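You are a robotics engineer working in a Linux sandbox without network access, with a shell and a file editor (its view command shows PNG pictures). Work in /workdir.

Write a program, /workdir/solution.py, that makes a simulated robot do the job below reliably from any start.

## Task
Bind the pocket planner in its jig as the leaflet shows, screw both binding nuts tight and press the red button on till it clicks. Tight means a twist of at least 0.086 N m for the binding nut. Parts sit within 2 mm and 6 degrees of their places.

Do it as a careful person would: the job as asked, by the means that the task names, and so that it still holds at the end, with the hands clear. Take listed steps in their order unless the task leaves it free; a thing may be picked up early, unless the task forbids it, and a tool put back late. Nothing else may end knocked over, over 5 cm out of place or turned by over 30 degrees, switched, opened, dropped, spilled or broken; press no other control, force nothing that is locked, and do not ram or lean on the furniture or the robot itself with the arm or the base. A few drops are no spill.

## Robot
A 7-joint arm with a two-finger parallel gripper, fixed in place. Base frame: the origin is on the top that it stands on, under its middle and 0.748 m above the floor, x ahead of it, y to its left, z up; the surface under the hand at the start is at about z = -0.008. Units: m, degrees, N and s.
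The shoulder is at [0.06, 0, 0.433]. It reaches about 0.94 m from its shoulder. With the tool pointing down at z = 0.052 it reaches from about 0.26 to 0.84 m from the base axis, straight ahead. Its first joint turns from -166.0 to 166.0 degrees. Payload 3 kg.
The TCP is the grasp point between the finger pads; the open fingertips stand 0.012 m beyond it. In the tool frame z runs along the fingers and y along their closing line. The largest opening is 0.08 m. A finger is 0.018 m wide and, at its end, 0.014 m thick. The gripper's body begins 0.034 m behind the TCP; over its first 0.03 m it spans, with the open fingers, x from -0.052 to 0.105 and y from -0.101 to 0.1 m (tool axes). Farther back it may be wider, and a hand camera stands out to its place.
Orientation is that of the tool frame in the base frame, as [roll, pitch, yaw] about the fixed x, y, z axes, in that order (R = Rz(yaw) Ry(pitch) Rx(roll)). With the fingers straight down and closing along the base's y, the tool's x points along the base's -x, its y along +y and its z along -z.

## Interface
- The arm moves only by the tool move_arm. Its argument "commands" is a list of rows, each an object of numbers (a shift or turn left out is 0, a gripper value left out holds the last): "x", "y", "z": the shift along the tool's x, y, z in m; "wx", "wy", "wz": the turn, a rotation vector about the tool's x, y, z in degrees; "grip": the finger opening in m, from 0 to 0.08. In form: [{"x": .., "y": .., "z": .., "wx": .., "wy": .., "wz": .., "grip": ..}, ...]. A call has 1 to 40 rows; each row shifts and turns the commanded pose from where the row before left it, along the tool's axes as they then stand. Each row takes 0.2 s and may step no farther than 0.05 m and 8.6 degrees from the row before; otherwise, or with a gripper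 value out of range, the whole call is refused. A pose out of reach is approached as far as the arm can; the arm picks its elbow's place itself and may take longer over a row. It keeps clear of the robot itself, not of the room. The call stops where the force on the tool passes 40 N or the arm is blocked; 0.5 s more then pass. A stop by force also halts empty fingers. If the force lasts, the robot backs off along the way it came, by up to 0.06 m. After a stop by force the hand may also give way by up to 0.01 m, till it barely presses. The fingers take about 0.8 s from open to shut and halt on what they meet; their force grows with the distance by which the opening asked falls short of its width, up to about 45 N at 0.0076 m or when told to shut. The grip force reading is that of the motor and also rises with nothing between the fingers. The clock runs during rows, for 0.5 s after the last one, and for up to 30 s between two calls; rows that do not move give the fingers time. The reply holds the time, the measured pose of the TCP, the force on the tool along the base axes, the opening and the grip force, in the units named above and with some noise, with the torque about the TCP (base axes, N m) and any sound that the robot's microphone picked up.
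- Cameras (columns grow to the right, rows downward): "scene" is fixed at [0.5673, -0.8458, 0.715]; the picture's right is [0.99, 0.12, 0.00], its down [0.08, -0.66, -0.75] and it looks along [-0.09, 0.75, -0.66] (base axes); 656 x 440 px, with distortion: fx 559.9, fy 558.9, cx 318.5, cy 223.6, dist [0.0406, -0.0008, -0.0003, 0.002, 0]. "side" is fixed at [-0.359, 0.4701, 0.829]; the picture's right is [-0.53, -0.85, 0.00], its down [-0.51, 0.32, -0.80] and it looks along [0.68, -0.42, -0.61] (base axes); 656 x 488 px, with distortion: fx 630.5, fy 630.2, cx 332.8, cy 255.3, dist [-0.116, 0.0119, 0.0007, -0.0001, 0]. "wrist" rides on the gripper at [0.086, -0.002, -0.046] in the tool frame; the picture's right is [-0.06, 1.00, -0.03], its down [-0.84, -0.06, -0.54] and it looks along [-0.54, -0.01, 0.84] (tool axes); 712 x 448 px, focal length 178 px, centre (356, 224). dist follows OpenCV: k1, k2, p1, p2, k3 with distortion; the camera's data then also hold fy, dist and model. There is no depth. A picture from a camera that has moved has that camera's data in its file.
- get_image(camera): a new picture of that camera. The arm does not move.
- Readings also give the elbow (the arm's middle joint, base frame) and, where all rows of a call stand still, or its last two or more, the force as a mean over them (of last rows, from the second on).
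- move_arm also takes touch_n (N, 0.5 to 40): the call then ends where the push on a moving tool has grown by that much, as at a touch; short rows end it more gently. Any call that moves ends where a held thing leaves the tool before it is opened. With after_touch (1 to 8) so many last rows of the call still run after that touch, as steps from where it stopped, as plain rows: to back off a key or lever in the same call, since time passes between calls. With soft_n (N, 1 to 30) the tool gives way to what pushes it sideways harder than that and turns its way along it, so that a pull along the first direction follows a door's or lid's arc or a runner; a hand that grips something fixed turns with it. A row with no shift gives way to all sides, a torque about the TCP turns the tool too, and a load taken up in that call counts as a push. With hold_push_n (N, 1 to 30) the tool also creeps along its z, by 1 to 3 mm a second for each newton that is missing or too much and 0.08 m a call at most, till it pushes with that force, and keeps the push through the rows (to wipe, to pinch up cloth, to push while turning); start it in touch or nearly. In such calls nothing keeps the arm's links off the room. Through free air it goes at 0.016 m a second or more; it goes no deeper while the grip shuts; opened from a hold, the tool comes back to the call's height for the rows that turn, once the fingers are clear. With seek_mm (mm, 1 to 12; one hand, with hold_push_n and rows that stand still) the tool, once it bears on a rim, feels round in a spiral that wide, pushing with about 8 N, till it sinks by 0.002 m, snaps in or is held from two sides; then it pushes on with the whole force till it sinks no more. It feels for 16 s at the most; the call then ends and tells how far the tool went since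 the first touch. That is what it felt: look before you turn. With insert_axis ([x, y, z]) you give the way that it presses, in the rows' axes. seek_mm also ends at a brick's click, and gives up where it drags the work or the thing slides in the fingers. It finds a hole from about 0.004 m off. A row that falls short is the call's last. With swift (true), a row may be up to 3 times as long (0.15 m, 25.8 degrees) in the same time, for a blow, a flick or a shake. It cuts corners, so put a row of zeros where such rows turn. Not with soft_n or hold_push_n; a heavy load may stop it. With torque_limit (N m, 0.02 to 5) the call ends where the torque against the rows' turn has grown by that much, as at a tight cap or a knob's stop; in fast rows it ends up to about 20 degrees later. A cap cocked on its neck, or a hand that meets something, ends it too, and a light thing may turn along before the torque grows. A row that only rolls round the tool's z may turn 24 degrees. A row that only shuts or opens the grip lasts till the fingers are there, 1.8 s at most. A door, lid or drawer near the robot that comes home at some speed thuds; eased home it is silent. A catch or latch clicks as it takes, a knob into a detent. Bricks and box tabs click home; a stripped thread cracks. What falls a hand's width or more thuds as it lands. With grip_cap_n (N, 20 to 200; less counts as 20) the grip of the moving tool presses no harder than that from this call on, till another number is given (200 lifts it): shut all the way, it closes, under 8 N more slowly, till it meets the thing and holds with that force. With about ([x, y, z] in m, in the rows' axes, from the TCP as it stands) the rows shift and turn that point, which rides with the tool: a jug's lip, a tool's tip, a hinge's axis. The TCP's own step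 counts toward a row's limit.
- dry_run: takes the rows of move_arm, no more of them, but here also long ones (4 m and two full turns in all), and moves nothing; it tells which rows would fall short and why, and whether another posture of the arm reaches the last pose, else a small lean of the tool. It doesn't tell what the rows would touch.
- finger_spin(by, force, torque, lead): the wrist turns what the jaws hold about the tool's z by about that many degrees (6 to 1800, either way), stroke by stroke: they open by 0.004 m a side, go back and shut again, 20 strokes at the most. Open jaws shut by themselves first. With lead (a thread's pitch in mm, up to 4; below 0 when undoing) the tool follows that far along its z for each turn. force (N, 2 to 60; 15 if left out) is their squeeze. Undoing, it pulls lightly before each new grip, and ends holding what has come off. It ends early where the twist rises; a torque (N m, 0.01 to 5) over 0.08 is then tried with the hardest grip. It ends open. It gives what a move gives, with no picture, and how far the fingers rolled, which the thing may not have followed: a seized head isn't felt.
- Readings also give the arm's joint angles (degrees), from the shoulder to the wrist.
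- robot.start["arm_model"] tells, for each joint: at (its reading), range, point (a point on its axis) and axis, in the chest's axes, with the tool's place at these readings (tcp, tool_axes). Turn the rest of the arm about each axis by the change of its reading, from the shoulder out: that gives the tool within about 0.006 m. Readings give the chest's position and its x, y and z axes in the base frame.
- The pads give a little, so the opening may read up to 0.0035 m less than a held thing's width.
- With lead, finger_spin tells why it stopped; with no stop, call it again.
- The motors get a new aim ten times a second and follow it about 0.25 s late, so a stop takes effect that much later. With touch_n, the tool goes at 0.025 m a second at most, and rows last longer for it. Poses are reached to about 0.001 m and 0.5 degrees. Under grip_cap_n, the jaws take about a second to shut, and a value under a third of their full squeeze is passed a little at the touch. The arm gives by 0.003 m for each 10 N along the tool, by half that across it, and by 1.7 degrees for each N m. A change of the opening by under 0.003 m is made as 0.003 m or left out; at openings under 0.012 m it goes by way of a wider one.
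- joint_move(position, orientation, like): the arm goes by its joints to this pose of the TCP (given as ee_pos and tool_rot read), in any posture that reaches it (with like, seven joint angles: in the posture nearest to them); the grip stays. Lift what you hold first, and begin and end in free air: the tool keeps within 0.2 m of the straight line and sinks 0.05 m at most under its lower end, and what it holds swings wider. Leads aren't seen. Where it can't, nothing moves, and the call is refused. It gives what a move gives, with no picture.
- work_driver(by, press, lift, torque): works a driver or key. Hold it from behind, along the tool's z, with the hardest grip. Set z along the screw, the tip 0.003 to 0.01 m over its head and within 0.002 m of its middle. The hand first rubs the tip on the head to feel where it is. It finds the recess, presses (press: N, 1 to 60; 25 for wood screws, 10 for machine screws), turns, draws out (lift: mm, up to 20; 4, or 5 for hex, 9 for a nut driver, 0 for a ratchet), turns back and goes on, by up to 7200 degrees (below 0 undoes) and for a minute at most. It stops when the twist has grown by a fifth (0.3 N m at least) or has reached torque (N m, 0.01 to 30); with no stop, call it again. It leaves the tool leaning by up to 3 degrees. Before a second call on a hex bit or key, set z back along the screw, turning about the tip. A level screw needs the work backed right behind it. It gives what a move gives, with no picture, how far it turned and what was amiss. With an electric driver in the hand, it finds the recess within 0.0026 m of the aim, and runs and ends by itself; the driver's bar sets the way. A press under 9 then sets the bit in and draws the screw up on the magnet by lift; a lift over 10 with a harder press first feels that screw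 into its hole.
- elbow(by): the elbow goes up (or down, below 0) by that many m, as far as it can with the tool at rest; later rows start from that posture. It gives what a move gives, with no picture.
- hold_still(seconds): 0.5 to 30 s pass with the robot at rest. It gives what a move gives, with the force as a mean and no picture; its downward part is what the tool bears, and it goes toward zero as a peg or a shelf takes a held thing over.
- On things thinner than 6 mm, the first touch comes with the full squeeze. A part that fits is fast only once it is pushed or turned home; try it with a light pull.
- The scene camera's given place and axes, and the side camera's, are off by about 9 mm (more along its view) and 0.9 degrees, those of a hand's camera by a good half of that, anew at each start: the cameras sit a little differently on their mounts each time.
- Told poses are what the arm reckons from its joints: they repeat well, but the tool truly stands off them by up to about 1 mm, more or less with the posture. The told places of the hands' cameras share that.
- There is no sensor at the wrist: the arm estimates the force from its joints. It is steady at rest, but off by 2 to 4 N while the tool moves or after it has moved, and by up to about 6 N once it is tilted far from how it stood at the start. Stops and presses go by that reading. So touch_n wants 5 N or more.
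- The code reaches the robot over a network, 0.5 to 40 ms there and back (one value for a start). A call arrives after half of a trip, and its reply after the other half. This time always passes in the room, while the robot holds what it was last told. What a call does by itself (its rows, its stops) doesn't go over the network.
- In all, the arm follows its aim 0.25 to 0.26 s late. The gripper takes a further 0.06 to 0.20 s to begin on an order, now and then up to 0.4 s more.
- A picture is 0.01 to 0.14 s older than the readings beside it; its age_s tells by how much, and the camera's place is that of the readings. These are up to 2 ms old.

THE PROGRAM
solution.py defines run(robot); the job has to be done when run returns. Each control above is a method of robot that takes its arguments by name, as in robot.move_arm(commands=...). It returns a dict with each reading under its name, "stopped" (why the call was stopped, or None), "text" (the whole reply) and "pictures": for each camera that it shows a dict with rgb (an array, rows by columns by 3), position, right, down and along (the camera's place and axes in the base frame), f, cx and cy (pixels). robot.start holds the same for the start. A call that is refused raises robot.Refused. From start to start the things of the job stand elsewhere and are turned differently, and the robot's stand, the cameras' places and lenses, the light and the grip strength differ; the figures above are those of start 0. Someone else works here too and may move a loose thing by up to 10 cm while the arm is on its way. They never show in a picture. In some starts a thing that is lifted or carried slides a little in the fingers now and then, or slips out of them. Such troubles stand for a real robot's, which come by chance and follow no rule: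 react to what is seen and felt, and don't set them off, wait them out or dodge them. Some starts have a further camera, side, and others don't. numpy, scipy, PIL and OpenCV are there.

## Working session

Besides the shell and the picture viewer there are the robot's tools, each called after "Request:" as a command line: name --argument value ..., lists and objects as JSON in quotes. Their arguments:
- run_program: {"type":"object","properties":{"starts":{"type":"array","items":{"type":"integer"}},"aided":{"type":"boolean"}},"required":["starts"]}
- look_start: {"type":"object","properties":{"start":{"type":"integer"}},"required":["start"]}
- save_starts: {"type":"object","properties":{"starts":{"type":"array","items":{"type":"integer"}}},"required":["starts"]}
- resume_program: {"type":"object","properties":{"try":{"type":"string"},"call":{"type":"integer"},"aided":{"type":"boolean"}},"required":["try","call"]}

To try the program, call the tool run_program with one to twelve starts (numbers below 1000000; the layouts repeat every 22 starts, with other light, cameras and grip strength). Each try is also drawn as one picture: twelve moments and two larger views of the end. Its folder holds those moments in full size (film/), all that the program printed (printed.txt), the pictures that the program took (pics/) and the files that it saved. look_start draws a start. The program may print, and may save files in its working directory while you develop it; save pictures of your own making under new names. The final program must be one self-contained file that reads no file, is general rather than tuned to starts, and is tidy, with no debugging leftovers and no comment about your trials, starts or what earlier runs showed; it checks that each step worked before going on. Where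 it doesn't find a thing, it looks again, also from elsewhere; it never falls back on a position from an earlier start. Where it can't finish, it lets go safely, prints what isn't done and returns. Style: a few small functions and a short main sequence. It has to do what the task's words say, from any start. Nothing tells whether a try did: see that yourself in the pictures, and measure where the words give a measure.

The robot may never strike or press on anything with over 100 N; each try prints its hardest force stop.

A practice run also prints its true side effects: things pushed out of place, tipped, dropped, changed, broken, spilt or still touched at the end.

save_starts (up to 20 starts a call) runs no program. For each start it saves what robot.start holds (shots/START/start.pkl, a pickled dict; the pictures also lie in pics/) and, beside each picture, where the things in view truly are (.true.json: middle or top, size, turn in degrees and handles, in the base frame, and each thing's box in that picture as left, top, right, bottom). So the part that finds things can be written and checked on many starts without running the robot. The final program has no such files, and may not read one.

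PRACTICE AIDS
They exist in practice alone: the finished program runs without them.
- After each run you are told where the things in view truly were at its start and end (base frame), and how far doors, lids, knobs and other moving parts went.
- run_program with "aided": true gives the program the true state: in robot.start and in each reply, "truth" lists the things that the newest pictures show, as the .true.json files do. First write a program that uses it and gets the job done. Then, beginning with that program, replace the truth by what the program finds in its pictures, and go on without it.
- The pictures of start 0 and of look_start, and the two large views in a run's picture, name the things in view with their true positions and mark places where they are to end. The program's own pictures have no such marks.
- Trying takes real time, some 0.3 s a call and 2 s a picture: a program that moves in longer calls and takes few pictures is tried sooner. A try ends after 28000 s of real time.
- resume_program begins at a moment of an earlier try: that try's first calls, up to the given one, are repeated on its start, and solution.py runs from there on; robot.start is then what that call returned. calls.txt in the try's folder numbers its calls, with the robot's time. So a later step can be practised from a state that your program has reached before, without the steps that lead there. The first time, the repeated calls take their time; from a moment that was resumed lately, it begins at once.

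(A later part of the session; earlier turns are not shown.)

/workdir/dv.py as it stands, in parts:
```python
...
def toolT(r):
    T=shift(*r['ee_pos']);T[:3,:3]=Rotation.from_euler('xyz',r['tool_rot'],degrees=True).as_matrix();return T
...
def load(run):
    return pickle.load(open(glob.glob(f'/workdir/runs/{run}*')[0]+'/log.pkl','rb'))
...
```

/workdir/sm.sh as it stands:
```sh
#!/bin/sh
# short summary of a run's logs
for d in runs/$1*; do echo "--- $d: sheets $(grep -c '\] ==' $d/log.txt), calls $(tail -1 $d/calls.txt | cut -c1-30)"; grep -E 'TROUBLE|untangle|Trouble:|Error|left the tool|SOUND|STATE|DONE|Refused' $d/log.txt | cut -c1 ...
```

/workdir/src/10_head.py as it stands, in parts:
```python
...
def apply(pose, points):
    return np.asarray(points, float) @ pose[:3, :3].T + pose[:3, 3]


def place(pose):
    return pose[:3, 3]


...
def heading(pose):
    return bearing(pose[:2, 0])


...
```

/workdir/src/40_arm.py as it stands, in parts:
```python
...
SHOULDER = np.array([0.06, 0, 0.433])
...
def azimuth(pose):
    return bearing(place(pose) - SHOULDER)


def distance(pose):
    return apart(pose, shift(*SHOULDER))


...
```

Request:
run_program --starts '[0,1,2,4,6,11,12,17,20,21]' --aided true

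```text
start 0: the program ran to its end; ended at 198 s after 99 calls; force stops 2, the hardest at 50 N; side effects: pl back is still touched; picture: runs/025_start0/film.png
truly, at the start (base frame, m): binding jig middle [0.551, -0.026, 0.008], turned 133.0 degrees; back cover middle [0.308, -0.072, 0.025], turned 53.0 degrees; page block middle [0.742, -0.358, 0.011], turned 9.0 degrees; pink divider middle [0.805, -0.227, 0.009], turned 124.0 degrees; page block middle [0.387, 0.143, 0.011], turned -52.0 degrees; purple divider middle [0.721, -0.189, 0.009], turned 145.0 degrees; page block middle [0.457, 0.074, 0.011], turned -54.0 degrees; green divider middle [0.646, -0.144, 0.009], turned 151.0 degrees; page block middle [0.32, 0.198, 0.011], turned -53.0 degrees; yellow divider middle [0.654, -0.32, 0.009], turned 175.0 degrees; page block middle [0.214, 0.089, 0.011], turned -51.0 degrees; orange divider middle [0.573, -0.269, 0.009], turned 143.0 degrees; front cover middle [0.282, 0.034, 0.012], turned 122.0 degrees; binding nut middle [0.403, -0.189, 0.005], turned 105.0 degrees; binding nut middle [0.479, -0.206, 0.005], turned 70.0 degrees; cover button middle [0.435, -0.199, 0.004], turned 132.0 degrees
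truly, at the end (base frame, m): binding jig middle [0.551, -0.026, 0.008], turned 133.0 degrees; back cover middle [0.485, -0.016, 0.179], turned 107.0 degrees; page block middle [0.742, -0.358, 0.011], turned 9.0 degrees; pink divider middle [0.805, -0.227, 0.009], turned 124.0 degrees; page block middle [0.392, 0.159, 0.011], turned -50.0 degrees; purple divider middle [0.721, -0.189, 0.009], turned 145.0 degrees; page block middle [0.464, 0.092, 0.011], turned -52.0 degrees; green divider middle [0.646, -0.144, 0.009], turned 151.0 degrees; page block middle [0.323, 0.211, 0.011], turned -51.0 degrees; yellow divider middle [0.654, -0.32, 0.009], turned 175.0 degrees; page block middle [0.221, 0.099, 0.011], turned -48.0 degrees; orange divider middle [0.573, -0.269, 0.009], turned 143.0 degrees; front cover middle [0.291, 0.046, 0.012], turned 124.0 degrees; binding nut middle [0.403, -0.189, 0.005], turned 105.0 degrees; binding nut middle [0.479, -0.206, 0.005], turned 70.0 degrees; cover button middle [0.435, -0.199, 0.004], turned 132.0 degrees
back cover: stopped in row 9: the force on the tool passed its limit at 40 N (the readings are from after the stop); the commanded pose is now the measured one
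back cover: stopped in row 7: the force on the tool passed its limit at 50 N (the readings are from after the stop); the commanded pose is now the measured one
back cover: the fingers missed the back cover
, in visit
    self.arm.swing(over)
    ~~~~~~~~~~~~~~^^^^^^
  File "solution.py", line 515, in swing
    return self.move(goal)
           ~~~~~~~~~^^^^^^
  File "solution.py", line 503, in move
    raise Trouble(self.reply["stopped"] or "the arm fell short")
<run_path>.Trouble: the arm fell short

start 1: the program ran to its end; ended at 483 s after 318 calls; force stops 0; side effects: none; picture: runs/025_start1/film.png
truly, at the start (base frame, m): binding jig middle [0.524, -0.124, 0.011], turned 130.0 degrees; back cover middle [0.264, -0.076, 0.027], turned 119.0 degrees; page block middle [0.34, 0.17, 0.012], turned 114.0 degrees; pink divider middle [0.568, -0.367, 0.01], turned -51.0 degrees; page block middle [0.384, 0.092, 0.012], turned 117.0 degrees; purple divider middle [0.508, -0.302, 0.01], turned 132.0 degrees; page block middle [0.629, -0.431, 0.012], turned -53.0 degrees; green divider middle [0.672, -0.285, 0.01], turned -67.0 degrees; page block middle [0.227, 0.094, 0.012], turned 120.0 degrees; yellow divider middle [0.621, -0.212, 0.01], turned -73.0 degrees; page block middle [0.438, 0.028, 0.012], turned 122.0 degrees; orange divider middle [0.732, -0.347, 0.01], turned -72.0 degrees; front cover middle [0.271, 0.021, 0.013], turned -54.0 degrees; binding nut middle [0.336, -0.19, 0.007], turned -145.0 degrees; binding nut middle [0.372, -0.254, 0.007], turned 0.0 degrees; cover button middle [0.401, -0.275, 0.006], turned -33.0 degrees
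truly, at the end (base frame, m): binding jig middle [0.524, -0.124, 0.011], turned 130.0 degrees; back cover middle [0.523, -0.124, 0.044], turned -49.0 degrees; page block middle [0.34, 0.17, 0.012], turned 114.0 degrees; pink divider middle [0.568, -0.367, 0.01], turned -51.0 degrees; page block middle [0.523, -0.124, 0.034], turned -50.0 degrees; purple divider middle [0.52, -0.126, 0.037], turned -49.0 degrees; page block middle [0.619, -0.398, 0.009], turned -50.0 degrees; green divider middle [0.672, -0.285, 0.01], turned -67.0 degrees; page block middle [0.227, 0.094, 0.012], turned 120.0 degrees; yellow divider middle [0.52, -0.126, 0.032], turned -50.0 degrees; page block middle [0.539, -0.13, 0.029], turned -52.0 degrees; orange divider middle [0.732, -0.347, 0.01], turned -72.0 degrees; front cover middle [0.275, 0.016, 0.013], turned -55.0 degrees; binding nut middle [0.336, -0.19, 0.007], turned -145.0 degrees; binding nut middle [0.372, -0.254, 0.007], turned 0.0 degrees; cover button middle [0.401, -0.275, 0.006], turned -33.0 degrees
page block: it slipped out of the fingers
page block: it slipped out of the fingers
page block: the fingers missed the page block
page block: the fingers missed the page block
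page block: the fingers missed the page block
page block: the fingers missed the page block
page block: the fingers missed the page block
, self.fetch(sheet)), lambda: self.check(sheet))
    ~~~~~~~~~~~~^^^^^^^^^^^^^^^^^^^^^^^^^^^^^^^^^^^^^^^^^^^^^^^^^^^^^^^^^^^^^^^^^^^^^^^^^^^^^^
  File "solution.py", line 837, in persist
    raise Trouble(f"the {part.name} is not in its place")
<run_path>.Trouble: the page block is not in its place

start 2: the program ran to its end; ended at 376 s after 244 calls; force stops 0; side effects: none; picture: runs/025_start2/film.png
truly, at the start (base frame, m): binding jig middle [0.47, 0.03, 0.012], turned -139.0 degrees; back cover middle [0.467, 0.334, 0.027], turned -121.0 degrees; page block middle [0.721, 0.276, 0.012], turned -141.0 degrees; pink divider middle [0.336, -0.148, 0.01], turned -106.0 degrees; page block middle [0.193, -0.192, 0.012], turned 81.0 degrees; purple divider middle [0.237, -0.035, 0.01], turned -105.0 degrees; page block middle [0.59, 0.179, 0.012], turned -146.0 degrees; green divider middle [0.219, -0.109, 0.01], turned 80.0 degrees; page block middle [0.651, 0.227, 0.012], turned 30.0 degrees; yellow divider middle [0.362, -0.076, 0.01], turned -109.0 degrees; page block middle [0.578, 0.327, 0.012], turned 25.0 degrees; orange divider middle [0.316, -0.227, 0.01], turned -115.0 degrees; front cover middle [0.64, 0.379, 0.013], turned 22.0 degrees; binding nut middle [0.383, 0.166, 0.008], turned 2.0 degrees; binding nut middle [0.301, 0.139, 0.008], turned 143.0 degrees; cover button middle [0.345, 0.168, 0.007], turned 74.0 degrees
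truly, at the end (base frame, m): binding jig middle [0.47, 0.03, 0.012], turned -139.0 degrees; back cover middle [0.47, 0.03, 0.047], turned -139.0 degrees; page block middle [0.721, 0.276, 0.012], turned -141.0 degrees; pink divider middle [0.467, 0.033, 0.033], turned -139.0 degrees; page block middle [0.193, -0.192, 0.012], turned 81.0 degrees; purple divider middle [0.467, 0.033, 0.038], turned -139.0 degrees; page block middle [0.47, 0.03, 0.03], turned -139.0 degrees; green divider middle [0.468, 0.033, 0.044], turned -139.0 degrees; page block middle [0.471, 0.03, 0.036], turned -138.0 degrees; yellow divider middle [0.362, -0.077, 0.01], turned -110.0 degrees; page block middle [0.47, 0.03, 0.041], turned -139.0 degrees; orange divider middle [0.316, -0.227, 0.01], turned -115.0 degrees; front cover middle [0.64, 0.379, 0.013], turned 22.0 degrees; binding nut middle [0.383, 0.166, 0.008], turned 2.0 degrees; binding nut middle [0.301, 0.139, 0.008], turned 143.0 degrees; cover button middle [0.345, 0.168, 0.007], turned 74.0 degrees
, line 764, in view_of
    self.visit(hand)
    ~~~~~~~~~~^^^^^^
  File "solution.py", line 754, in visit
    self.arm.move(*down)
    ~~~~~~~~~~~~~^^^^^^^
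  File "solution.py", line 503, in move
    raise Trouble(self.reply["stopped"] or "the arm fell short")
<run_path>.Trouble: the arm fell short

start 4: the program ran to its end; ended at 411 s after 286 calls; force stops 0; side effects: pl block3 is still touched; picture: runs/025_start4/film.png
truly, at the start (base frame, m): binding jig middle [0.451, 0.393, 0.008], turned 5.0 degrees; back cover middle [0.328, 0.251, 0.028], turned -84.0 degrees; page block middle [0.125, 0.4, 0.008], turned 16.0 degrees; pink divider middle [0.602, 0.411, 0.007], turned -180.0 degrees; page block middle [0.14, 0.271, 0.008], turned 6.0 degrees; purple divider middle [0.624, 0.266, 0.007], turned -9.0 degrees; page block middle [0.298, 0.417, 0.008], turned 12.0 degrees; green divider middle [0.704, 0.284, 0.007], turned -6.0 degrees; page block middle [0.789, 0.299, 0.008], turned 8.0 degrees; yellow divider middle [0.773, 0.431, 0.007], turned -176.0 degrees; page block middle [0.226, 0.274, 0.008], turned -175.0 degrees; orange divider middle [0.691, 0.421, 0.007], turned -167.0 degrees; front cover middle [0.213, 0.406, 0.009], turned -2.0 degrees; binding nut middle [0.422, 0.23, 0.004], turned -16.0 degrees; binding nut middle [0.551, 0.246, -0.004], turned 129.0 degrees; cover button middle [0.495, 0.213, 0.003], turned -151.0 degrees
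truly, at the end (base frame, m): binding jig middle [0.451, 0.393, 0.008], turned 5.0 degrees; back cover middle [0.45, 0.392, 0.042], turned 5.0 degrees; page block middle [0.45, 0.393, 0.036], turned 5.0 degrees; pink divider middle [0.45, 0.388, 0.028], turned 5.0 degrees; page block middle [0.14, 0.271, 0.008], turned 6.0 degrees; purple divider middle [0.45, 0.388, 0.033], turned 5.0 degrees; page block middle [0.451, 0.392, 0.025], turned 5.0 degrees; green divider middle [0.451, 0.388, 0.039], turned 5.0 degrees; page block middle [0.31, 0.383, 0.182], turned 4.0 degrees; yellow divider middle [0.759, 0.429, 0.007], turned -178.0 degrees; page block middle [0.45, 0.392, 0.03], turned 5.0 degrees; orange divider middle [0.676, 0.422, 0.007], turned -170.0 degrees; front cover middle [0.213, 0.406, 0.009], turned -2.0 degrees; binding nut middle [0.422, 0.23, 0.004], turned -16.0 degrees; binding nut middle [0.551, 0.246, -0.004], turned 129.0 degrees; cover button middle [0.495, 0.213, 0.003], turned -151.0 degrees
back cover: it slipped out of the fingers
page block: it slipped out of the fingers
page block: the fingers missed the page block
, in visit
    self.arm.swing(over)
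    ~~~~~~~~~~~~~~^^^^^^
  File "solution.py", line 515, in swing
    return self.move(goal)
           ~~~~~~~~~^^^^^^
  File "solution.py", line 503, in move
    raise Trouble(self.reply["stopped"] or "the arm fell short")
<run_path>.Trouble: the arm fell short

start 6: the program ran to its end; ended at 390 s after 256 calls; force stops 0; side effects: none; picture: runs/025_start6/film.png
truly, at the start (base frame, m): binding jig middle [0.263, 0.355, 0.009], turned -89.0 degrees; back cover middle [0.171, 0.498, 0.03], turned -156.0 degrees; page block middle [0.286, 0.695, 0.012], turned 115.0 degrees; pink divider middle [0.345, 0.114, 0.011], turned -79.0 degrees; page block middle [0.213, 0.018, 0.012], turned -100.0 degrees; purple divider middle [0.192, 0.191, 0.011], turned -91.0 degrees; page block middle [0.307, 0.52, 0.012], turned -82.0 degrees; green divider middle [0.203, 0.108, 0.011], turned 82.0 degrees; page block middle [0.142, 0.678, 0.012], turned -96.0 degrees; yellow divider middle [0.355, 0.024, 0.011], turned -88.0 degrees; page block middle [0.149, 0.591, 0.012], turned -73.0 degrees; orange divider middle [0.332, 0.209, 0.011], turned -90.0 degrees; front cover middle [0.291, 0.611, 0.013], turned -79.0 degrees; binding nut middle [0.107, 0.378, 0.007], turned -114.0 degrees; binding nut middle [0.127, 0.293, 0.007], turned 173.0 degrees; cover button middle [0.107, 0.341, 0.006], turned -158.0 degrees
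truly, at the end (base frame, m): binding jig middle [0.263, 0.355, 0.009], turned -89.0 degrees; back cover middle [0.263, 0.354, 0.041], turned -89.0 degrees; page block middle [0.264, 0.354, 0.036], turned -88.0 degrees; pink divider middle [0.259, 0.354, 0.028], turned -89.0 degrees; page block middle [0.213, 0.018, 0.012], turned -100.0 degrees; purple divider middle [0.259, 0.354, 0.033], turned -89.0 degrees; page block middle [0.263, 0.354, 0.025], turned -89.0 degrees; green divider middle [0.259, 0.354, 0.039], turned -88.0 degrees; page block middle [0.142, 0.678, 0.012], turned -96.0 degrees; yellow divider middle [0.355, 0.024, 0.011], turned -88.0 degrees; page block middle [0.264, 0.354, 0.031], turned -89.0 degrees; orange divider middle [0.332, 0.209, 0.011], turned -90.0 degrees; front cover middle [0.291, 0.613, 0.013], turned -78.0 degrees; binding nut middle [0.107, 0.378, 0.007], turned -114.0 degrees; binding nut middle [0.127, 0.293, 0.007], turned 173.0 degrees; cover button middle [0.107, 0.341, 0.006], turned -158.0 degrees
page block: it slipped out of the fingers
, line 764, in view_of
    self.visit(hand)
    ~~~~~~~~~~^^^^^^
  File "solution.py", line 754, in visit
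    self.arm.move(*down)
    ~~~~~~~~~~~~~^^^^^^^
  File "solution.py", line 503, in move
    raise Trouble(self.reply["stopped"] or "the arm fell short")
<run_path>.Trouble: the arm fell short

start 11: the program ran to its end; ended at 181 s after 98 calls; force stops 0; side effects: none; picture: runs/025_start11/film.png
truly, at the start (base frame, m): binding jig middle [0.432, -0.097, 0.011], turned -157.0 degrees; back cover middle [0.505, 0.1, 0.03], turned 37.0 degrees; page block middle [0.713, 0.132, 0.011], turned -154.0 degrees; pink divider middle [0.259, -0.264, 0.01], turned -160.0 degrees; page block middle [0.658, 0.073, 0.011], turned -152.0 degrees; purple divider middle [0.321, -0.211, 0.01], turned -155.0 degrees; page block middle [0.598, 0.012, 0.011], turned -139.0 degrees; green divider middle [0.173, -0.16, 0.01], turned 46.0 degrees; page block middle [0.112, -0.218, 0.011], turned 29.0 degrees; yellow divider middle [0.243, -0.108, 0.01], turned 41.0 degrees; page block middle [0.561, 0.165, 0.011], turned -140.0 degrees; orange divider middle [0.19, -0.316, 0.01], turned 26.0 degrees; front cover middle [0.62, 0.216, 0.012], turned 33.0 degrees; binding nut middle [0.351, 0.078, 0.008], turned 2.0 degrees; binding nut middle [0.321, 0.048, 0.008], turned 88.0 degrees; cover button middle [0.301, 0.01, 0.007], turned -25.0 degrees
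truly, at the end (base frame, m): binding jig middle [0.432, -0.097, 0.011], turned -157.0 degrees; back cover middle [0.432, -0.098, 0.044], turned -157.0 degrees; page block middle [0.713, 0.132, 0.011], turned -154.0 degrees; pink divider middle [0.259, -0.264, 0.01], turned -160.0 degrees; page block middle [0.658, 0.073, 0.011], turned -152.0 degrees; purple divider middle [0.321, -0.211, 0.01], turned -155.0 degrees; page block middle [0.598, 0.012, 0.011], turned -139.0 degrees; green divider middle [0.173, -0.16, 0.01], turned 46.0 degrees; page block middle [0.432, -0.098, 0.028], turned -157.0 degrees; yellow divider middle [0.243, -0.108, 0.01], turned 41.0 degrees; page block middle [0.561, 0.165, 0.011], turned -140.0 degrees; orange divider middle [0.19, -0.316, 0.01], turned 26.0 degrees; front cover middle [0.62, 0.216, 0.012], turned 33.0 degrees; binding nut middle [0.351, 0.078, 0.008], turned 2.0 degrees; binding nut middle [0.321, 0.048, 0.008], turned 88.0 degrees; cover button middle [0.301, 0.01, 0.007], turned -25.0 degrees
, line 764, in view_of
    self.visit(hand)
    ~~~~~~~~~~^^^^^^
  File "solution.py", line 754, in visit
    self.arm.move(*down)
    ~~~~~~~~~~~~~^^^^^^^
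  File "solution.py", line 503, in move
    raise Trouble(self.reply["stopped"] or "the arm fell short")
<run_path>.Trouble: the arm fell short

start 12: the program ran to its end; ended at 946 s after 565 calls; force stops 0; side effects: none; picture: runs/025_start12/film.png
truly, at the start (base frame, m): binding jig middle [0.478, 0.302, 0.015], turned 15.0 degrees; back cover middle [0.356, 0.199, 0.036], turned 49.0 degrees; page block middle [0.17, 0.285, 0.017], turned 31.0 degrees; pink divider middle [0.736, 0.185, 0.015], turned -179.0 degrees; page block middle [0.258, 0.299, 0.017], turned 19.0 degrees; purple divider middle [0.643, 0.174, 0.015], turned -20.0 degrees; page block middle [0.822, 0.207, 0.017], turned -12.0 degrees; green divider middle [0.721, 0.333, 0.015], turned 22.0 degrees; page block middle [0.19, 0.142, 0.017], turned 15.0 degrees; yellow divider middle [0.808, 0.338, 0.015], turned 30.0 degrees; page block middle [0.276, 0.158, 0.017], turned -167.0 degrees; orange divider middle [0.629, 0.316, 0.015], turned -172.0 degrees; front cover middle [0.341, 0.313, 0.018], turned 21.0 degrees; binding nut middle [0.459, 0.16, 0.011], turned -65.0 degrees; binding nut middle [0.561, 0.169, 0.011], turned 144.0 degrees; cover button middle [0.512, 0.164, 0.01], turned -144.0 degrees
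truly, at the end (base frame, m): binding jig middle [0.478, 0.302, 0.015], turned 15.0 degrees; back cover middle [0.477, 0.303, 0.048], turned 15.0 degrees; page block middle [0.477, 0.303, 0.037], turned 15.0 degrees; pink divider middle [0.478, 0.299, 0.035], turned 15.0 degrees; page block middle [0.477, 0.303, 0.032], turned 15.0 degrees; purple divider middle [0.478, 0.299, 0.04], turned 14.0 degrees; page block middle [0.478, 0.303, 0.043], turned 14.0 degrees; green divider middle [0.479, 0.299, 0.046], turned 14.0 degrees; page block middle [0.19, 0.142, 0.017], turned 15.0 degrees; yellow divider middle [0.806, 0.338, 0.015], turned 29.0 degrees; page block middle [0.477, 0.304, 0.049], turned 14.0 degrees; orange divider middle [0.629, 0.317, 0.015], turned -172.0 degrees; front cover middle [0.341, 0.313, 0.018], turned 21.0 degrees; binding nut middle [0.459, 0.16, 0.011], turned -65.0 degrees; binding nut middle [0.561, 0.169, 0.011], turned 144.0 degrees; cover button middle [0.512, 0.164, 0.01], turned -144.0 degrees
yellow divider: the yellow divider is not to be seen
yellow divider: the yellow divider is not to be seen
yellow divider: the yellow divider is not to be seen
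yellow divider: the yellow divider is not to be seen
yellow divider: the yellow divider is not to be seen
yellow divider: the yellow divider is not to be seen
lf.fetch(sheet)), lambda: self.check(sheet))
    ~~~~~~~~~~~~^^^^^^^^^^^^^^^^^^^^^^^^^^^^^^^^^^^^^^^^^^^^^^^^^^^^^^^^^^^^^^^^^^^^^^^^^^^^^^
  File "solution.py", line 837, in persist
    raise Trouble(f"the {part.name} is not in its place")
<run_path>.Trouble: the yellow divider is not in its place

start 17: the program ran to its end; ended at 482 s after 321 calls; force stops 0; side effects: none; picture: runs/025_start17/film.png
truly, at the start (base frame, m): binding jig middle [0.538, -0.05, 0.01], turned -59.0 degrees; back cover middle [0.314, -0.061, 0.027], turned 156.0 degrees; page block middle [0.323, 0.211, 0.012], turned 130.0 degrees; pink divider middle [0.535, -0.26, 0.011], turned 121.0 degrees; page block middle [0.397, 0.153, 0.012], turned 151.0 degrees; purple divider middle [0.777, -0.27, 0.011], turned -40.0 degrees; page block middle [0.456, 0.083, 0.012], turned -53.0 degrees; green divider middle [0.634, -0.15, 0.011], turned 138.0 degrees; page block middle [0.678, -0.377, 0.012], turned -46.0 degrees; yellow divider middle [0.709, -0.209, 0.011], turned 149.0 degrees; page block middle [0.288, 0.041, 0.012], turned -56.0 degrees; orange divider middle [0.603, -0.324, 0.011], turned -73.0 degrees; front cover middle [0.226, 0.107, 0.014], turned 123.0 degrees; binding nut middle [0.412, -0.074, 0.007], turned -14.0 degrees; binding nut middle [0.465, -0.179, 0.007], turned 86.0 degrees; cover button middle [0.418, -0.199, -0.002], turned -37.0 degrees
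truly, at the end (base frame, m): binding jig middle [0.538, -0.05, 0.01], turned -59.0 degrees; back cover middle [0.539, -0.05, 0.042], turned -59.0 degrees; page block middle [0.539, -0.051, 0.037], turned -59.0 degrees; pink divider middle [0.536, -0.053, 0.04], turned -59.0 degrees; page block middle [0.539, -0.051, 0.031], turned -59.0 degrees; purple divider middle [0.535, -0.052, 0.045], turned -59.0 degrees; page block middle [0.538, -0.051, 0.026], turned -59.0 degrees; green divider middle [0.536, -0.053, 0.029], turned -59.0 degrees; page block middle [0.539, -0.05, 0.042], turned -59.0 degrees; yellow divider middle [0.535, -0.053, 0.034], turned -59.0 degrees; page block middle [0.288, 0.041, 0.012], turned -56.0 degrees; orange divider middle [0.603, -0.324, 0.011], turned -73.0 degrees; front cover middle [0.226, 0.107, 0.014], turned 123.0 degrees; binding nut middle [0.412, -0.074, 0.007], turned -14.0 degrees; binding nut middle [0.465, -0.179, 0.007], turned 86.0 degrees; cover button middle [0.418, -0.199, -0.002], turned -37.0 degrees
page block: the arm fell short
page block: the arm fell short
page block: the arm fell short
page block: the arm fell short
page block: the arm fell short
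page block: the arm fell short
, self.fetch(sheet)), lambda: self.check(sheet))
    ~~~~~~~~~~~~^^^^^^^^^^^^^^^^^^^^^^^^^^^^^^^^^^^^^^^^^^^^^^^^^^^^^^^^^^^^^^^^^^^^^^^^^^^^^^
  File "solution.py", line 837, in persist
    raise Trouble(f"the {part.name} is not in its place")
<run_path>.Trouble: the page block is not in its place

start 20: the program ran to its end; ended at 963 s after 595 calls; force stops 1, the hardest at 80 N; side effects: none; picture: runs/025_start20/film.png
truly, at the start (base frame, m): binding jig middle [0.323, 0.322, 0.016], turned -88.0 degrees; back cover middle [0.14, 0.463, 0.029], turned -47.0 degrees; page block middle [0.306, 0.695, 0.017], turned 114.0 degrees; pink divider middle [0.406, -0.002, 0.016], turned 119.0 degrees; page block middle [0.317, 0.612, 0.017], turned 120.0 degrees; purple divider middle [0.249, 0.037, 0.016], turned -69.0 degrees; page block middle [0.33, 0.523, 0.017], turned 106.0 degrees; green divider middle [0.219, 0.114, 0.016], turned -73.0 degrees; page block middle [0.272, -0.046, 0.017], turned -56.0 degrees; yellow divider middle [0.355, 0.158, 0.016], turned 87.0 degrees; page block middle [0.189, 0.592, 0.017], turned -63.0 degrees; orange divider middle [0.38, 0.073, 0.016], turned -64.0 degrees; front cover middle [0.175, 0.683, 0.018], turned -77.0 degrees; binding nut middle [0.16, 0.346, 0.014], turned 46.0 degrees; binding nut middle [0.164, 0.23, 0.014], turned -134.0 degrees; cover button middle [0.172, 0.268, 0.013], turned 12.0 degrees
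truly, at the end (base frame, m): binding jig middle [0.323, 0.322, 0.016], turned -88.0 degrees; back cover middle [0.323, 0.322, 0.048], turned -89.0 degrees; page block middle [0.306, 0.695, 0.017], turned 114.0 degrees; pink divider middle [0.319, 0.323, 0.035], turned -89.0 degrees; page block middle [0.323, 0.322, 0.038], turned -89.0 degrees; purple divider middle [0.319, 0.322, 0.04], turned -89.0 degrees; page block middle [0.323, 0.322, 0.032], turned -89.0 degrees; green divider middle [0.226, 0.077, 0.012], turned -73.0 degrees; page block middle [0.272, -0.046, 0.017], turned -56.0 degrees; yellow divider middle [0.355, 0.158, 0.016], turned 87.0 degrees; page block middle [0.323, 0.322, 0.043], turned -89.0 degrees; orange divider middle [0.38, 0.073, 0.016], turned -65.0 degrees; front cover middle [0.175, 0.683, 0.018], turned -77.0 degrees; binding nut middle [0.16, 0.346, 0.014], turned 46.0 degrees; binding nut middle [0.164, 0.23, 0.014], turned -134.0 degrees; cover button middle [0.172, 0.268, 0.013], turned 12.0 degrees
green divider: the fingers missed the green divider
green divider: the fingers missed the green divider
green divider: the fingers missed the green divider
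green divider: the green divider is not to be seen
green divider: the green divider is not to be seen
green divider: the green divider is not to be seen
elf.fetch(sheet)), lambda: self.check(sheet))
    ~~~~~~~~~~~~^^^^^^^^^^^^^^^^^^^^^^^^^^^^^^^^^^^^^^^^^^^^^^^^^^^^^^^^^^^^^^^^^^^^^^^^^^^^^^
  File "solution.py", line 837, in persist
    raise Trouble(f"the {part.name} is not in its place")
<run_path>.Trouble: the green divider is not in its place

start 21: the program ran to its end; ended at 355 s after 230 calls; force stops 0; side effects: none; picture: runs/025_start21/film.png
truly, at the start (base frame, m): binding jig middle [0.347, 0.305, 0.008], turned -95.0 degrees; back cover middle [0.179, 0.516, 0.022], turned -116.0 degrees; page block middle [0.395, 0.69, 0.008], turned 90.0 degrees; pink divider middle [0.395, 0.076, 0.007], turned -99.0 degrees; page block middle [0.39, 0.612, 0.008], turned -97.0 degrees; purple divider middle [0.269, 0.163, 0.007], turned -92.0 degrees; page block middle [0.389, 0.528, 0.008], turned 81.0 degrees; green divider middle [0.268, 0.075, 0.007], turned 87.0 degrees; page block middle [0.26, -0.01, 0.008], turned 86.0 degrees; yellow divider middle [0.403, 0.155, 0.007], turned 84.0 degrees; page block middle [0.259, 0.62, 0.008], turned -87.0 degrees; orange divider middle [0.398, -0.012, 0.007], turned 95.0 degrees; front cover middle [0.259, 0.702, 0.009], turned 91.0 degrees; binding nut middle [0.18, 0.357, -0.004], turned -71.0 degrees; binding nut middle [0.231, 0.4, 0.004], turned -175.0 degrees; cover button middle [0.226, 0.308, 0.003], turned 107.0 degrees
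truly, at the end (base frame, m): binding jig middle [0.347, 0.305, 0.008], turned -95.0 degrees; back cover middle [0.348, 0.305, 0.042], turned -95.0 degrees; page block middle [0.395, 0.69, 0.008], turned 90.0 degrees; pink divider middle [0.345, 0.306, 0.028], turned -94.0 degrees; page block middle [0.348, 0.305, 0.031], turned -94.0 degrees; purple divider middle [0.344, 0.306, 0.034], turned -95.0 degrees; page block middle [0.348, 0.305, 0.025], turned -95.0 degrees; green divider middle [0.344, 0.305, 0.04], turned -95.0 degrees; page block middle [0.26, -0.01, 0.008], turned 86.0 degrees; yellow divider middle [0.403, 0.155, 0.007], turned 84.0 degrees; page block middle [0.349, 0.305, 0.037], turned -95.0 degrees; orange divider middle [0.398, -0.012, 0.007], turned 95.0 degrees; front cover middle [0.259, 0.703, 0.009], turned 91.0 degrees; binding nut middle [0.18, 0.357, -0.004], turned -71.0 degrees; binding nut middle [0.231, 0.4, 0.004], turned -175.0 degrees; cover button middle [0.226, 0.308, 0.003], turned 107.0 degrees
, line 764, in view_of
    self.visit(hand)
    ~~~~~~~~~~^^^^^^
  File "solution.py", line 754, in visit
    self.arm.move(*down)
    ~~~~~~~~~~~~~^^^^^^^
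  File "solution.py", line 503, in move
    raise Trouble(self.reply["stopped"] or "the arm fell short")
<run_path>.Trouble: the arm fell short
```

```bash
cd /workdir; ./sm.sh 025 110 7
```

```text
--- runs/025_start0: sheets 3, calls 98 198.2 s move_arm
[39] TROUBLE stopped in row 9: the force on the tool passed its limit at 40 N (the readings are from after the
[56] TROUBLE stopped in row 7: the force on the tool passed its limit at 50 N (the readings are from after the
[95] TROUBLE the fingers missed the back cover
[98] Refused swing it found no way there; nothing moved [1.5, 19.9, -32.5, 142.9, -134.2, -25.5, -32.8]
Refused: it found no way there; nothing moved
<run_path>.Trouble: the arm fell short
--- runs/025_start1: sheets 11, calls 318 482.6 s get_image
[77]    STOP move_arm stopped in row 25: the held thing left the tool; the commanded pose is now the measured 
[77] TROUBLE it slipped out of the fingers
[208]    STOP move_arm stopped in row 6: the held thing left the tool; the commanded pose is now the measured 
[208] TROUBLE it slipped out of the fingers
[229] TROUBLE the fingers missed the page block
[250] TROUBLE the fingers missed the page block
[271] TROUBLE the fingers missed the page block
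--- runs/025_start11: sheets 2, calls 98 181.5 s move_arm
<run_path>.Trouble: the arm fell short
--- runs/025_start12: sheets 14, calls 565 946.1 s get_image
[323] TROUBLE the yellow divider is not to be seen
[372] TROUBLE the yellow divider is not to be seen
[421] TROUBLE the yellow divider is not to be seen
[466] TROUBLE the yellow divider is not to be seen
[511] TROUBLE the yellow divider is not to be seen
[560] TROUBLE the yellow divider is not to be seen
<run_path>.Trouble: the yellow divider is not in its place
--- runs/025_start17: sheets 15, calls 321 481.5 s get_image
[266] TROUBLE the arm fell short
[276] TROUBLE the arm fell short
[286] TROUBLE the arm fell short
[296] TROUBLE the arm fell short
[306] TROUBLE the arm fell short
[316] TROUBLE the arm fell short
<run_path>.Trouble: the page block is not in its place
--- runs/025_start2: sheets 7, calls 244 376.0 s move_arm
<run_path>.Trouble: the arm fell short
--- runs/025_start20: sheets 12, calls 595 963.0 s get_image
[382] TROUBLE the fingers missed the green divider
[404] TROUBLE the fingers missed the green divider
[428] TROUBLE the fingers missed the green divider
[484] TROUBLE the green divider is not to be seen
[537] TROUBLE the green divider is not to be seen
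[590] TROUBLE the green divider is not to be seen
<run_path>.Trouble: the green divider is not in its place
--- runs/025_start21: sheets 7, calls 230 354.7 s move_arm
<run_path>.Trouble: the arm fell short
--- runs/025_start4: sheets 10, calls 285 410.8 s move_arm
[45]    STOP move_arm stopped in row 6: the held thing left the tool; the commanded pose is now the measured o
[45] TROUBLE it slipped out of the fingers
[257]    STOP move_arm stopped in row 1: the held thing left the tool; the commanded pose is now the measured 
[257] TROUBLE it slipped out of the fingers
[282] TROUBLE the fingers missed the page block
[285] Refused swing it found no way there; nothing moved [105.5, 23.5, -40.9, 139.2, -143.8, -27.3, -62.3]
--- runs/025_start6: sheets 8, calls 256 389.9 s move_arm
[194]    STOP move_arm stopped in row 11: the held thing left the tool; the commanded pose is now the measured
[194] TROUBLE it slipped out of the fingers
<run_path>.Trouble: the arm fell short
```

```bash
cd /workdir && cat jt.py; cat > tail.py <<'E'
"""python3 tail.py RUN end count : last motions before index end"""
from dv import *
L=load(sys.argv[1]+'/') if False else pickle.load(open(f'runs/{sys.argv[1]}/log.pkl','rb'))
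e=int(sys.argv[2]) or len(L);I=[i for i in range(e) if L[i][0] in('move_arm','joint_move','finger_spin')][-int(sys.argv[3]):]
print('--',sys.argv[1])
for i in I:
    n,k,o=L[i];T=toolT(o);print(i,n[:5],len(k.get('commands',[])),np.round(place(T)*1e3).astype(int),'r%.2f'%distance(T),'h%d'%((heading(T)-azimuth(T)+180)%360-180),'l%d'%np.degrees(np.arcsin(T[2,0])),'ro%d'%np.degrees(np.arcsin(T[2,1])),[round(q) for q in o['joint angles']],'o%.0f'%(o['opening']*1e3),(o['stopped'] or '')[11:45])
E
for s in 2 6 11 21; do python3 tail.py 025_start$s 0 3; done; python3 tail.py 025_start17 266 4; python3 tail.py 025_start4 0 7; python3 tail.py 025_start0 0 6; python3 - <<'E'
from dv import *
L=load('021');m=L[0][2]['arm_model'];print(m if isinstance(m,list) else {k:v for k,v in m.items()})
E
```

```text
from dv import *
L=load(sys.argv[1]);a=int(sys.argv[2]);b=int(sys.argv[3])
np.set_printoptions(precision=3)
for i in range(a,min(b,len(L))):
    n,k,o=L[i]
    if n not in('get_image','dry_run','start'):
        T=toolT(o)
        extra=[l for l in o['text'].splitlines() if 'reach' in l or 'short' in l]
        print(i,n[:6],len(k.get('commands',[])),'t%.0f'%o['clock'],'r%.3f az%.0f z%.3f hd%.0f'%(distance(T),azimuth(T),T[2,3],heading(T)),np.round(o['joint angles']).astype(int),'op%.1f'%(o['opening']*1e3),(o['stopped'] or '')[:50],*[e[40:140] for e in extra])
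-- 025_start2
242 move_ 1 [471  30  56] r0.41 h126 l0 ro0 [14, 47, -16, 115, -147, -22, -160] o67 
243 move_ 2 [470  29  96] r0.41 h126 l0 ro0 [17, 41, -20, 118, -149, -26, -158] o67 
244 move_ 4 [486  13 110] r0.43 h129 l6 ro0 [2, 42, -6, 110, -163, -32, -148] o67 
-- 025_start6
254 move_ 1 [251 354  50] r0.40 h120 l0 ro0 [71, 47, -16, 117, -146, -21, -154] o61 
255 move_ 2 [251 353  89] r0.40 h120 l0 ro0 [74, 42, -19, 119, -148, -24, -152] o61 
256 move_ 4 [288 354 109] r0.42 h124 l7 ro0 [55, 43, -4, 110, -164, -33, -144] o61 
-- 025_start11
96 move_ 1 [432 -98  39] r0.38 h127 l0 ro0 [-8, 47, -14, 120, -145, -18, -163] o64 
97 move_ 2 [432 -98  80] r0.38 h127 l0 ro0 [-4, 41, -17, 123, -147, -21, -161] o64 
98 move_ 4 [ 444 -129  111] r0.40 h131 l8 ro0 [-21, 41, -4, 113, -164, -33, -152] o64 
-- 025_start21
228 move_ 1 [348 305  51] r0.42 h128 l0 ro0 [57, 48, -17, 113, -146, -23, -162] o66 
229 move_ 2 [348 304  91] r0.42 h129 l0 ro0 [60, 43, -20, 116, -148, -26, -160] o66 
230 move_ 4 [369 302 105] r0.43 h131 l5 ro0 [45, 44, -6, 108, -163, -33, -150] o66 
-- 025_start17
260 move_ 4 [576 -28 122] r0.52 h-145 l12 ro0 [8, 32, -10, 124, -2, 34, -30] o62 
263 move_ 2 [577 -27 180] r0.52 h-145 l11 ro0 [9, 24, -10, 126, -3, 41, -30] o62 
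264 joint 0 [385  59 179] r0.33 h0 l11 ro0 [47, 7, -49, 170, -49, -10, -142] o62 
265 move_ 5 [344  50 134] r0.29 h0 l12 ro0 [51, 26, -48, 174, -40, -31, -144] o62 
-- 025_start4
276 move_ 9 [148 298  60] r0.31 h23 l0 ro0 [72, 36, -9, 139, -134, -8, -77] o66 
278 move_ 3 [140 272  34] r0.28 h22 l0 ro0 [61, 39, 1, 141, -138, 0, -77] o66 
279 move_ 11 [140 272  34] r0.28 h22 l0 ro0 [61, 39, 1, 141, -138, 0, -77] o66 row 3: the force on the tool chang
280 move_ 3 [140 272  34] r0.28 h22 l0 ro0 [61, 39, 1, 141, -138, 0, -77] o66 
281 move_ 1 [140 272  34] r0.28 h22 l0 ro0 [60, 39, 2, 141, -139, 1, -77] o4 
284 move_ 4 [154 316 180] r0.33 h22 l0 ro0 [106, 24, -41, 139, -144, -27, -62] o4 
285 move_ 27 [316 382 178] r0.46 h-60 l6 ro0 [79, 35, -25, 112, -164, -32, 49] o4 
-- 025_start0
91 move_ 4 [304 -72  24] r0.25 h-22 l0 ro-7 [-63, 45, 21, 147, -143, 12, -45] o62 
92 move_ 11 [304 -72  16] r0.25 h-22 l0 ro-7 [-63, 47, 20, 146, -144, 12, -45] o62 row 9: the force on the tool chang
93 move_ 3 [304 -72  16] r0.25 h-22 l0 ro-7 [-63, 47, 20, 146, -144, 12, -45] o62 
94 move_ 1 [304 -72  16] r0.25 h-22 l0 ro-7 [-63, 47, 20, 146, -144, 12, -45] o3 
97 move_ 6 [377 -92 180] r0.33 h-22 l0 ro-7 [2, 20, -32, 143, -134, -26, -33] o3 
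98 move_ 16 [502 -34 179] r0.44 h-94 l7 ro-3 [23, 35, -29, 114, -165, -33, 84] o3 
{'at': [26.26, 2.69, -0.1, 134.86, 0.01, 42.44, 26.15], 'range': [[-164.0, 164.0], [-99.0, 99.0], [-164.0, 164.0], [6.0, 174.0], [-164.0, 164.0], [-33.0, 179.0], [-209.0, 119.0]], 'point': [[0.06, 0.0, 0.0], [0.06, 0.0, 0.0], [0.0733, 0.0066, 0.3157], [0.1473, 0.0429, 0.3118], [0.4346, 0.1839, 0.0842], [0.4346, 0.1839, 0.0842], [0.5136, 0.2227, -0.0228]], 'axis': [[0.0, 0.0, 1.0], [-0.4424, 0.8968, 0.0], [0.0421, 0.0208, 0.9989], [-0.4408, 0.8976, -0.0001], [0.6059, 0.2974, -0.7379], [-0.4407, 0.8977, 0.0], [0.0002, 0.0001, -1.0]], 'slides': [False, False, False, False, False, False, False], 'tcp': [0.5136, 0.2227, -0.1228], 'tool_axes': [[-1.0, 0.0, -0.0002], [0.0, 1.0, 0.0001], [0.0002, 0.0001, -1.0]]}
```

```bash
cd /workdir && python3 - <<'E'
from dv import *
def wd(hand):
    w=apply(inv(hand),SHOULDER)+[0,0,.207];return np.hypot(norm(w[:2])-.088,w[2]),norm(w[:2])-.088
R=[]
for d in sorted(glob.glob('runs/025_*')+glob.glob('runs/023_*')+glob.glob('runs/021_*')):
    L=pickle.load(open(d+'/log.pkl','rb'));p=None
    for i,(n,k,o) in enumerate(L):
        if n not in('move_arm','joint_move'):continue
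        q=o['joint angles'];T=toolT(o)
        if p is not None and wd(T)[0]<.275 and len(k.get('commands',[0,0]))>1 and (abs(p[4])<45 or n=='joint_move'): R.append((*wd(T),d[-7:],i,n[:5],distance(T),T[2,3],(heading(T)-azimuth(T)+180)%360-180,np.degrees(np.arcsin(T[2,0])),round(p[4]),[round(x) for x in q]))
        p=q
R.sort();last=None
for r in R:
    key=(round(r[0],2),r[4],round(r[6],2),round(r[7]/45),abs(r[-1][4])>45)
    if key!=last: print('wd %.3f wr %.3f %s %d %s r%.2f z%.3f h%d l%d from %d'%r[:-1],r[-1])
    last=key
E
```

```text
wd 0.191 wr 0.112 start12 127 move_ r0.27 z0.119 h0 l11 from -16 [33, 19, 22, 157, -148, 7, -48]
wd 0.195 wr 0.111 start14 254 move_ r0.27 z0.114 h0 l11 from -18 [31, 21, 23, 157, -148, 9, -48]
wd 0.207 wr 0.125 _start6 241 move_ r0.21 z0.060 h-43 l0 from 1 [-14, 35, 24, 159, -130, 17, -35]
wd 0.211 wr 0.181 start12 236 joint r0.33 z0.180 h0 l12 from -10 [75, 7, -51, 170, -52, -10, -140]
wd 0.212 wr 0.181 start12 126 joint r0.33 z0.180 h0 l12 from -15 [88, 4, -24, 174, -16, -10, -169]
wd 0.212 wr 0.181 _start6 231 joint r0.33 z0.180 h0 l12 from 31 [72, 7, -48, 170, -53, -10, -139]
wd 0.212 wr 0.183 _start0 83 joint r0.33 z0.180 h0 l11 from -90 [18, 5, -44, 172, -34, -9, -154]
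wd 0.212 wr 0.181 _start6 144 joint r0.33 z0.180 h0 l12 from 15 [89, 7, -49, 169, -56, -10, -136]
wd 0.212 wr 0.182 _start0 32 joint r0.33 z0.180 h0 l11 from 0 [16, 5, -41, 172, -34, -9, -155]
wd 0.212 wr 0.182 start20 534 joint r0.33 z0.180 h0 l12 from 1 [61, 6, -48, 171, -47, -10, -144]
wd 0.212 wr 0.182 start17 278 move_ r0.33 z0.180 h0 l12 from -41 [46, 6, -48, 170, -50, -9, -142]
wd 0.212 wr 0.182 start14 253 joint r0.33 z0.180 h0 l11 from -30 [89, 4, -27, 174, -18, -9, -167]
wd 0.212 wr 0.182 start20 506 joint r0.33 z0.180 h0 l12 from 1 [60, 6, -48, 170, -48, -10, -143]
wd 0.212 wr 0.182 start21 156 joint r0.33 z0.180 h0 l12 from 10 [75, 6, -49, 171, -44, -9, -146]
wd 0.212 wr 0.183 start17 268 move_ r0.33 z0.180 h0 l11 from -40 [47, 6, -49, 170, -48, -9, -143]
wd 0.212 wr 0.182 start20 312 joint r0.33 z0.180 h0 l12 from 37 [46, 7, -48, 169, -54, -10, -139]
wd 0.212 wr 0.182 start14 350 joint r0.33 z0.180 h0 l11 from -22 [107, 4, -24, 174, -17, -9, -168]
wd 0.212 wr 0.182 start20 415 joint r0.33 z0.180 h0 l12 from 10 [64, 6, -46, 170, -50, -10, -142]
wd 0.213 wr 0.106 start20 42 move_ r0.27 z0.090 h0 l11 from -27 [27, 26, 23, 155, -150, 13, -48]
wd 0.213 wr 0.183 start20 573 joint r0.33 z0.180 h0 l12 from 1 [58, 6, -46, 170, -48, -9, -143]
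wd 0.213 wr 0.183 start17 288 move_ r0.33 z0.181 h0 l11 from -40 [44, 6, -47, 170, -49, -9, -143]
wd 0.213 wr 0.183 start20 467 joint r0.33 z0.180 h0 l11 from 1 [59, 6, -46, 170, -49, -9, -143]
wd 0.213 wr 0.183 _start4 269 joint r0.33 z0.180 h0 l12 from 0 [101, 4, -36, 173, -27, -9, -160]
wd 0.213 wr 0.182 start17 304 joint r0.33 z0.180 h0 l12 from -8 [46, 7, -50, 169, -54, -10, -138]
wd 0.213 wr 0.183 _start1 33 joint r0.33 z0.180 h0 l11 from 0 [11, 5, -40, 172, -36, -9, -153]
wd 0.213 wr 0.183 start20 520 joint r0.33 z0.180 h0 l11 from 1 [58, 6, -46, 170, -48, -9, -144]
wd 0.213 wr 0.183 _start2 86 joint r0.33 z0.180 h0 l11 from 15 [6, 6, -45, 171, -43, -9, -148]
wd 0.213 wr 0.183 start17 294 joint r0.33 z0.180 h0 l11 from -8 [43, 6, -45, 170, -50, -9, -142]
wd 0.213 wr 0.183 start17 318 move_ r0.33 z0.180 h0 l11 from -40 [46, 6, -48, 170, -48, -9, -143]
wd 0.228 wr 0.214 start17 40 joint r0.33 z0.180 h80 l12 from -91 [-8, 2, 2, 165, 66, 11, 42]
wd 0.236 wr 0.227 _start0 54 joint r0.33 z0.180 h-21 l1 from -92 [-42, 1, 30, 168, 35, 8, -188]
wd 0.236 wr 0.227 _start0 58 move_ r0.33 z0.180 h-21 l1 from 24 [-55, 2, 43, 168, 33, 8, -186]
wd 0.243 wr 0.173 _start6 161 move_ r0.27 z0.061 h-52 l0 from 0 [54, 33, -2, 169, -2, -23, -125]
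wd 0.243 wr 0.237 _start6 160 joint r0.33 z0.180 h-52 l0 from -91 [46, 1, 6, 169, 0, 9, -127]
wd 0.243 wr 0.238 _start1 40 joint r0.33 z0.180 h74 l12 from -92 [-30, 1, 13, 165, 48, 16, 62]
wd 0.245 wr 0.240 start12 245 joint r0.33 z0.180 h-113 l0 from -91 [23, 1, 12, 168, -4, 10, -63]
wd 0.245 wr 0.146 _start6 163 move_ r0.24 z0.034 h-53 l0 from -2 [53, 42, -2, 168, -3, -32, -125]
wd 0.245 wr 0.240 start21 163 joint r0.33 z0.180 h140 l0 from -92 [45, 1, -8, 168, 2, 10, 38]
wd 0.245 wr 0.240 start14 395 joint r0.33 z0.180 h11 l0 from -1 [71, 1, 16, 168, -11, 11, -183]
wd 0.246 wr 0.242 _start6 240 joint r0.33 z0.180 h-42 l0 from -89 [32, 1, 4, 168, 1, 11, -138]
wd 0.249 wr 0.245 start12 133 joint r0.33 z0.179 h-128 l0 from -91 [68, 1, 1, 168, 1, 11, -52]
wd 0.254 wr 0.250 _start6 95 joint r0.34 z0.179 h169 l0 from -91 [28, 2, -6, 167, 3, 11, 8]
wd 0.255 wr 0.146 _start6 164 move_ r0.24 z0.021 h-53 l0 from -3 [52, 46, 0, 166, 0, -33, -127]
wd 0.258 wr 0.200 start12 246 move_ r0.29 z0.069 h-113 l0 from -4 [46, 31, -15, 165, -24, -18, -46]
wd 0.258 wr 0.181 _start0 55 move_ r0.29 z0.057 h-21 l1 from 35 [-44, 38, 26, 165, 24, -24, -188]
wd 0.259 wr 0.182 start12 248 move_ r0.27 z0.040 h-113 l0 from -24 [48, 39, -15, 165, -22, -24, -46]
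wd 0.265 wr 0.261 start20 260 joint r0.35 z0.180 h14 l0 from 2 [-16, 3, 14, 165, -7, 12, -189]
wd 0.267 wr 0.205 start21 164 move_ r0.30 z0.057 h140 l0 from 2 [33, 33, 7, 164, 12, -18, 29]
wd 0.267 wr 0.187 start14 398 move_ r0.28 z0.035 h11 l0 from -40 [107, 42, -24, 162, -37, -26, -157]
wd 0.267 wr 0.264 start14 43 joint r0.35 z0.180 h-84 l0 from 1 [48, 3, 6, 164, -2, 13, -94]
wd 0.268 wr 0.182 start12 249 move_ r0.27 z0.029 h-113 l0 from -22 [48, 42, -14, 163, -22, -26, -46]
wd 0.268 wr 0.182 start21 166 move_ r0.27 z0.028 h140 l0 from 12 [32, 41, 7, 164, 11, -25, 30]
wd 0.269 wr 0.213 start14 396 move_ r0.30 z0.064 h11 l0 from -11 [105, 33, -23, 161, -40, -16, -156]
wd 0.273 wr 0.269 start12 39 joint r0.36 z0.180 h-75 l0 from -1 [24, 4, 10, 163, -2, 13, -104]
```

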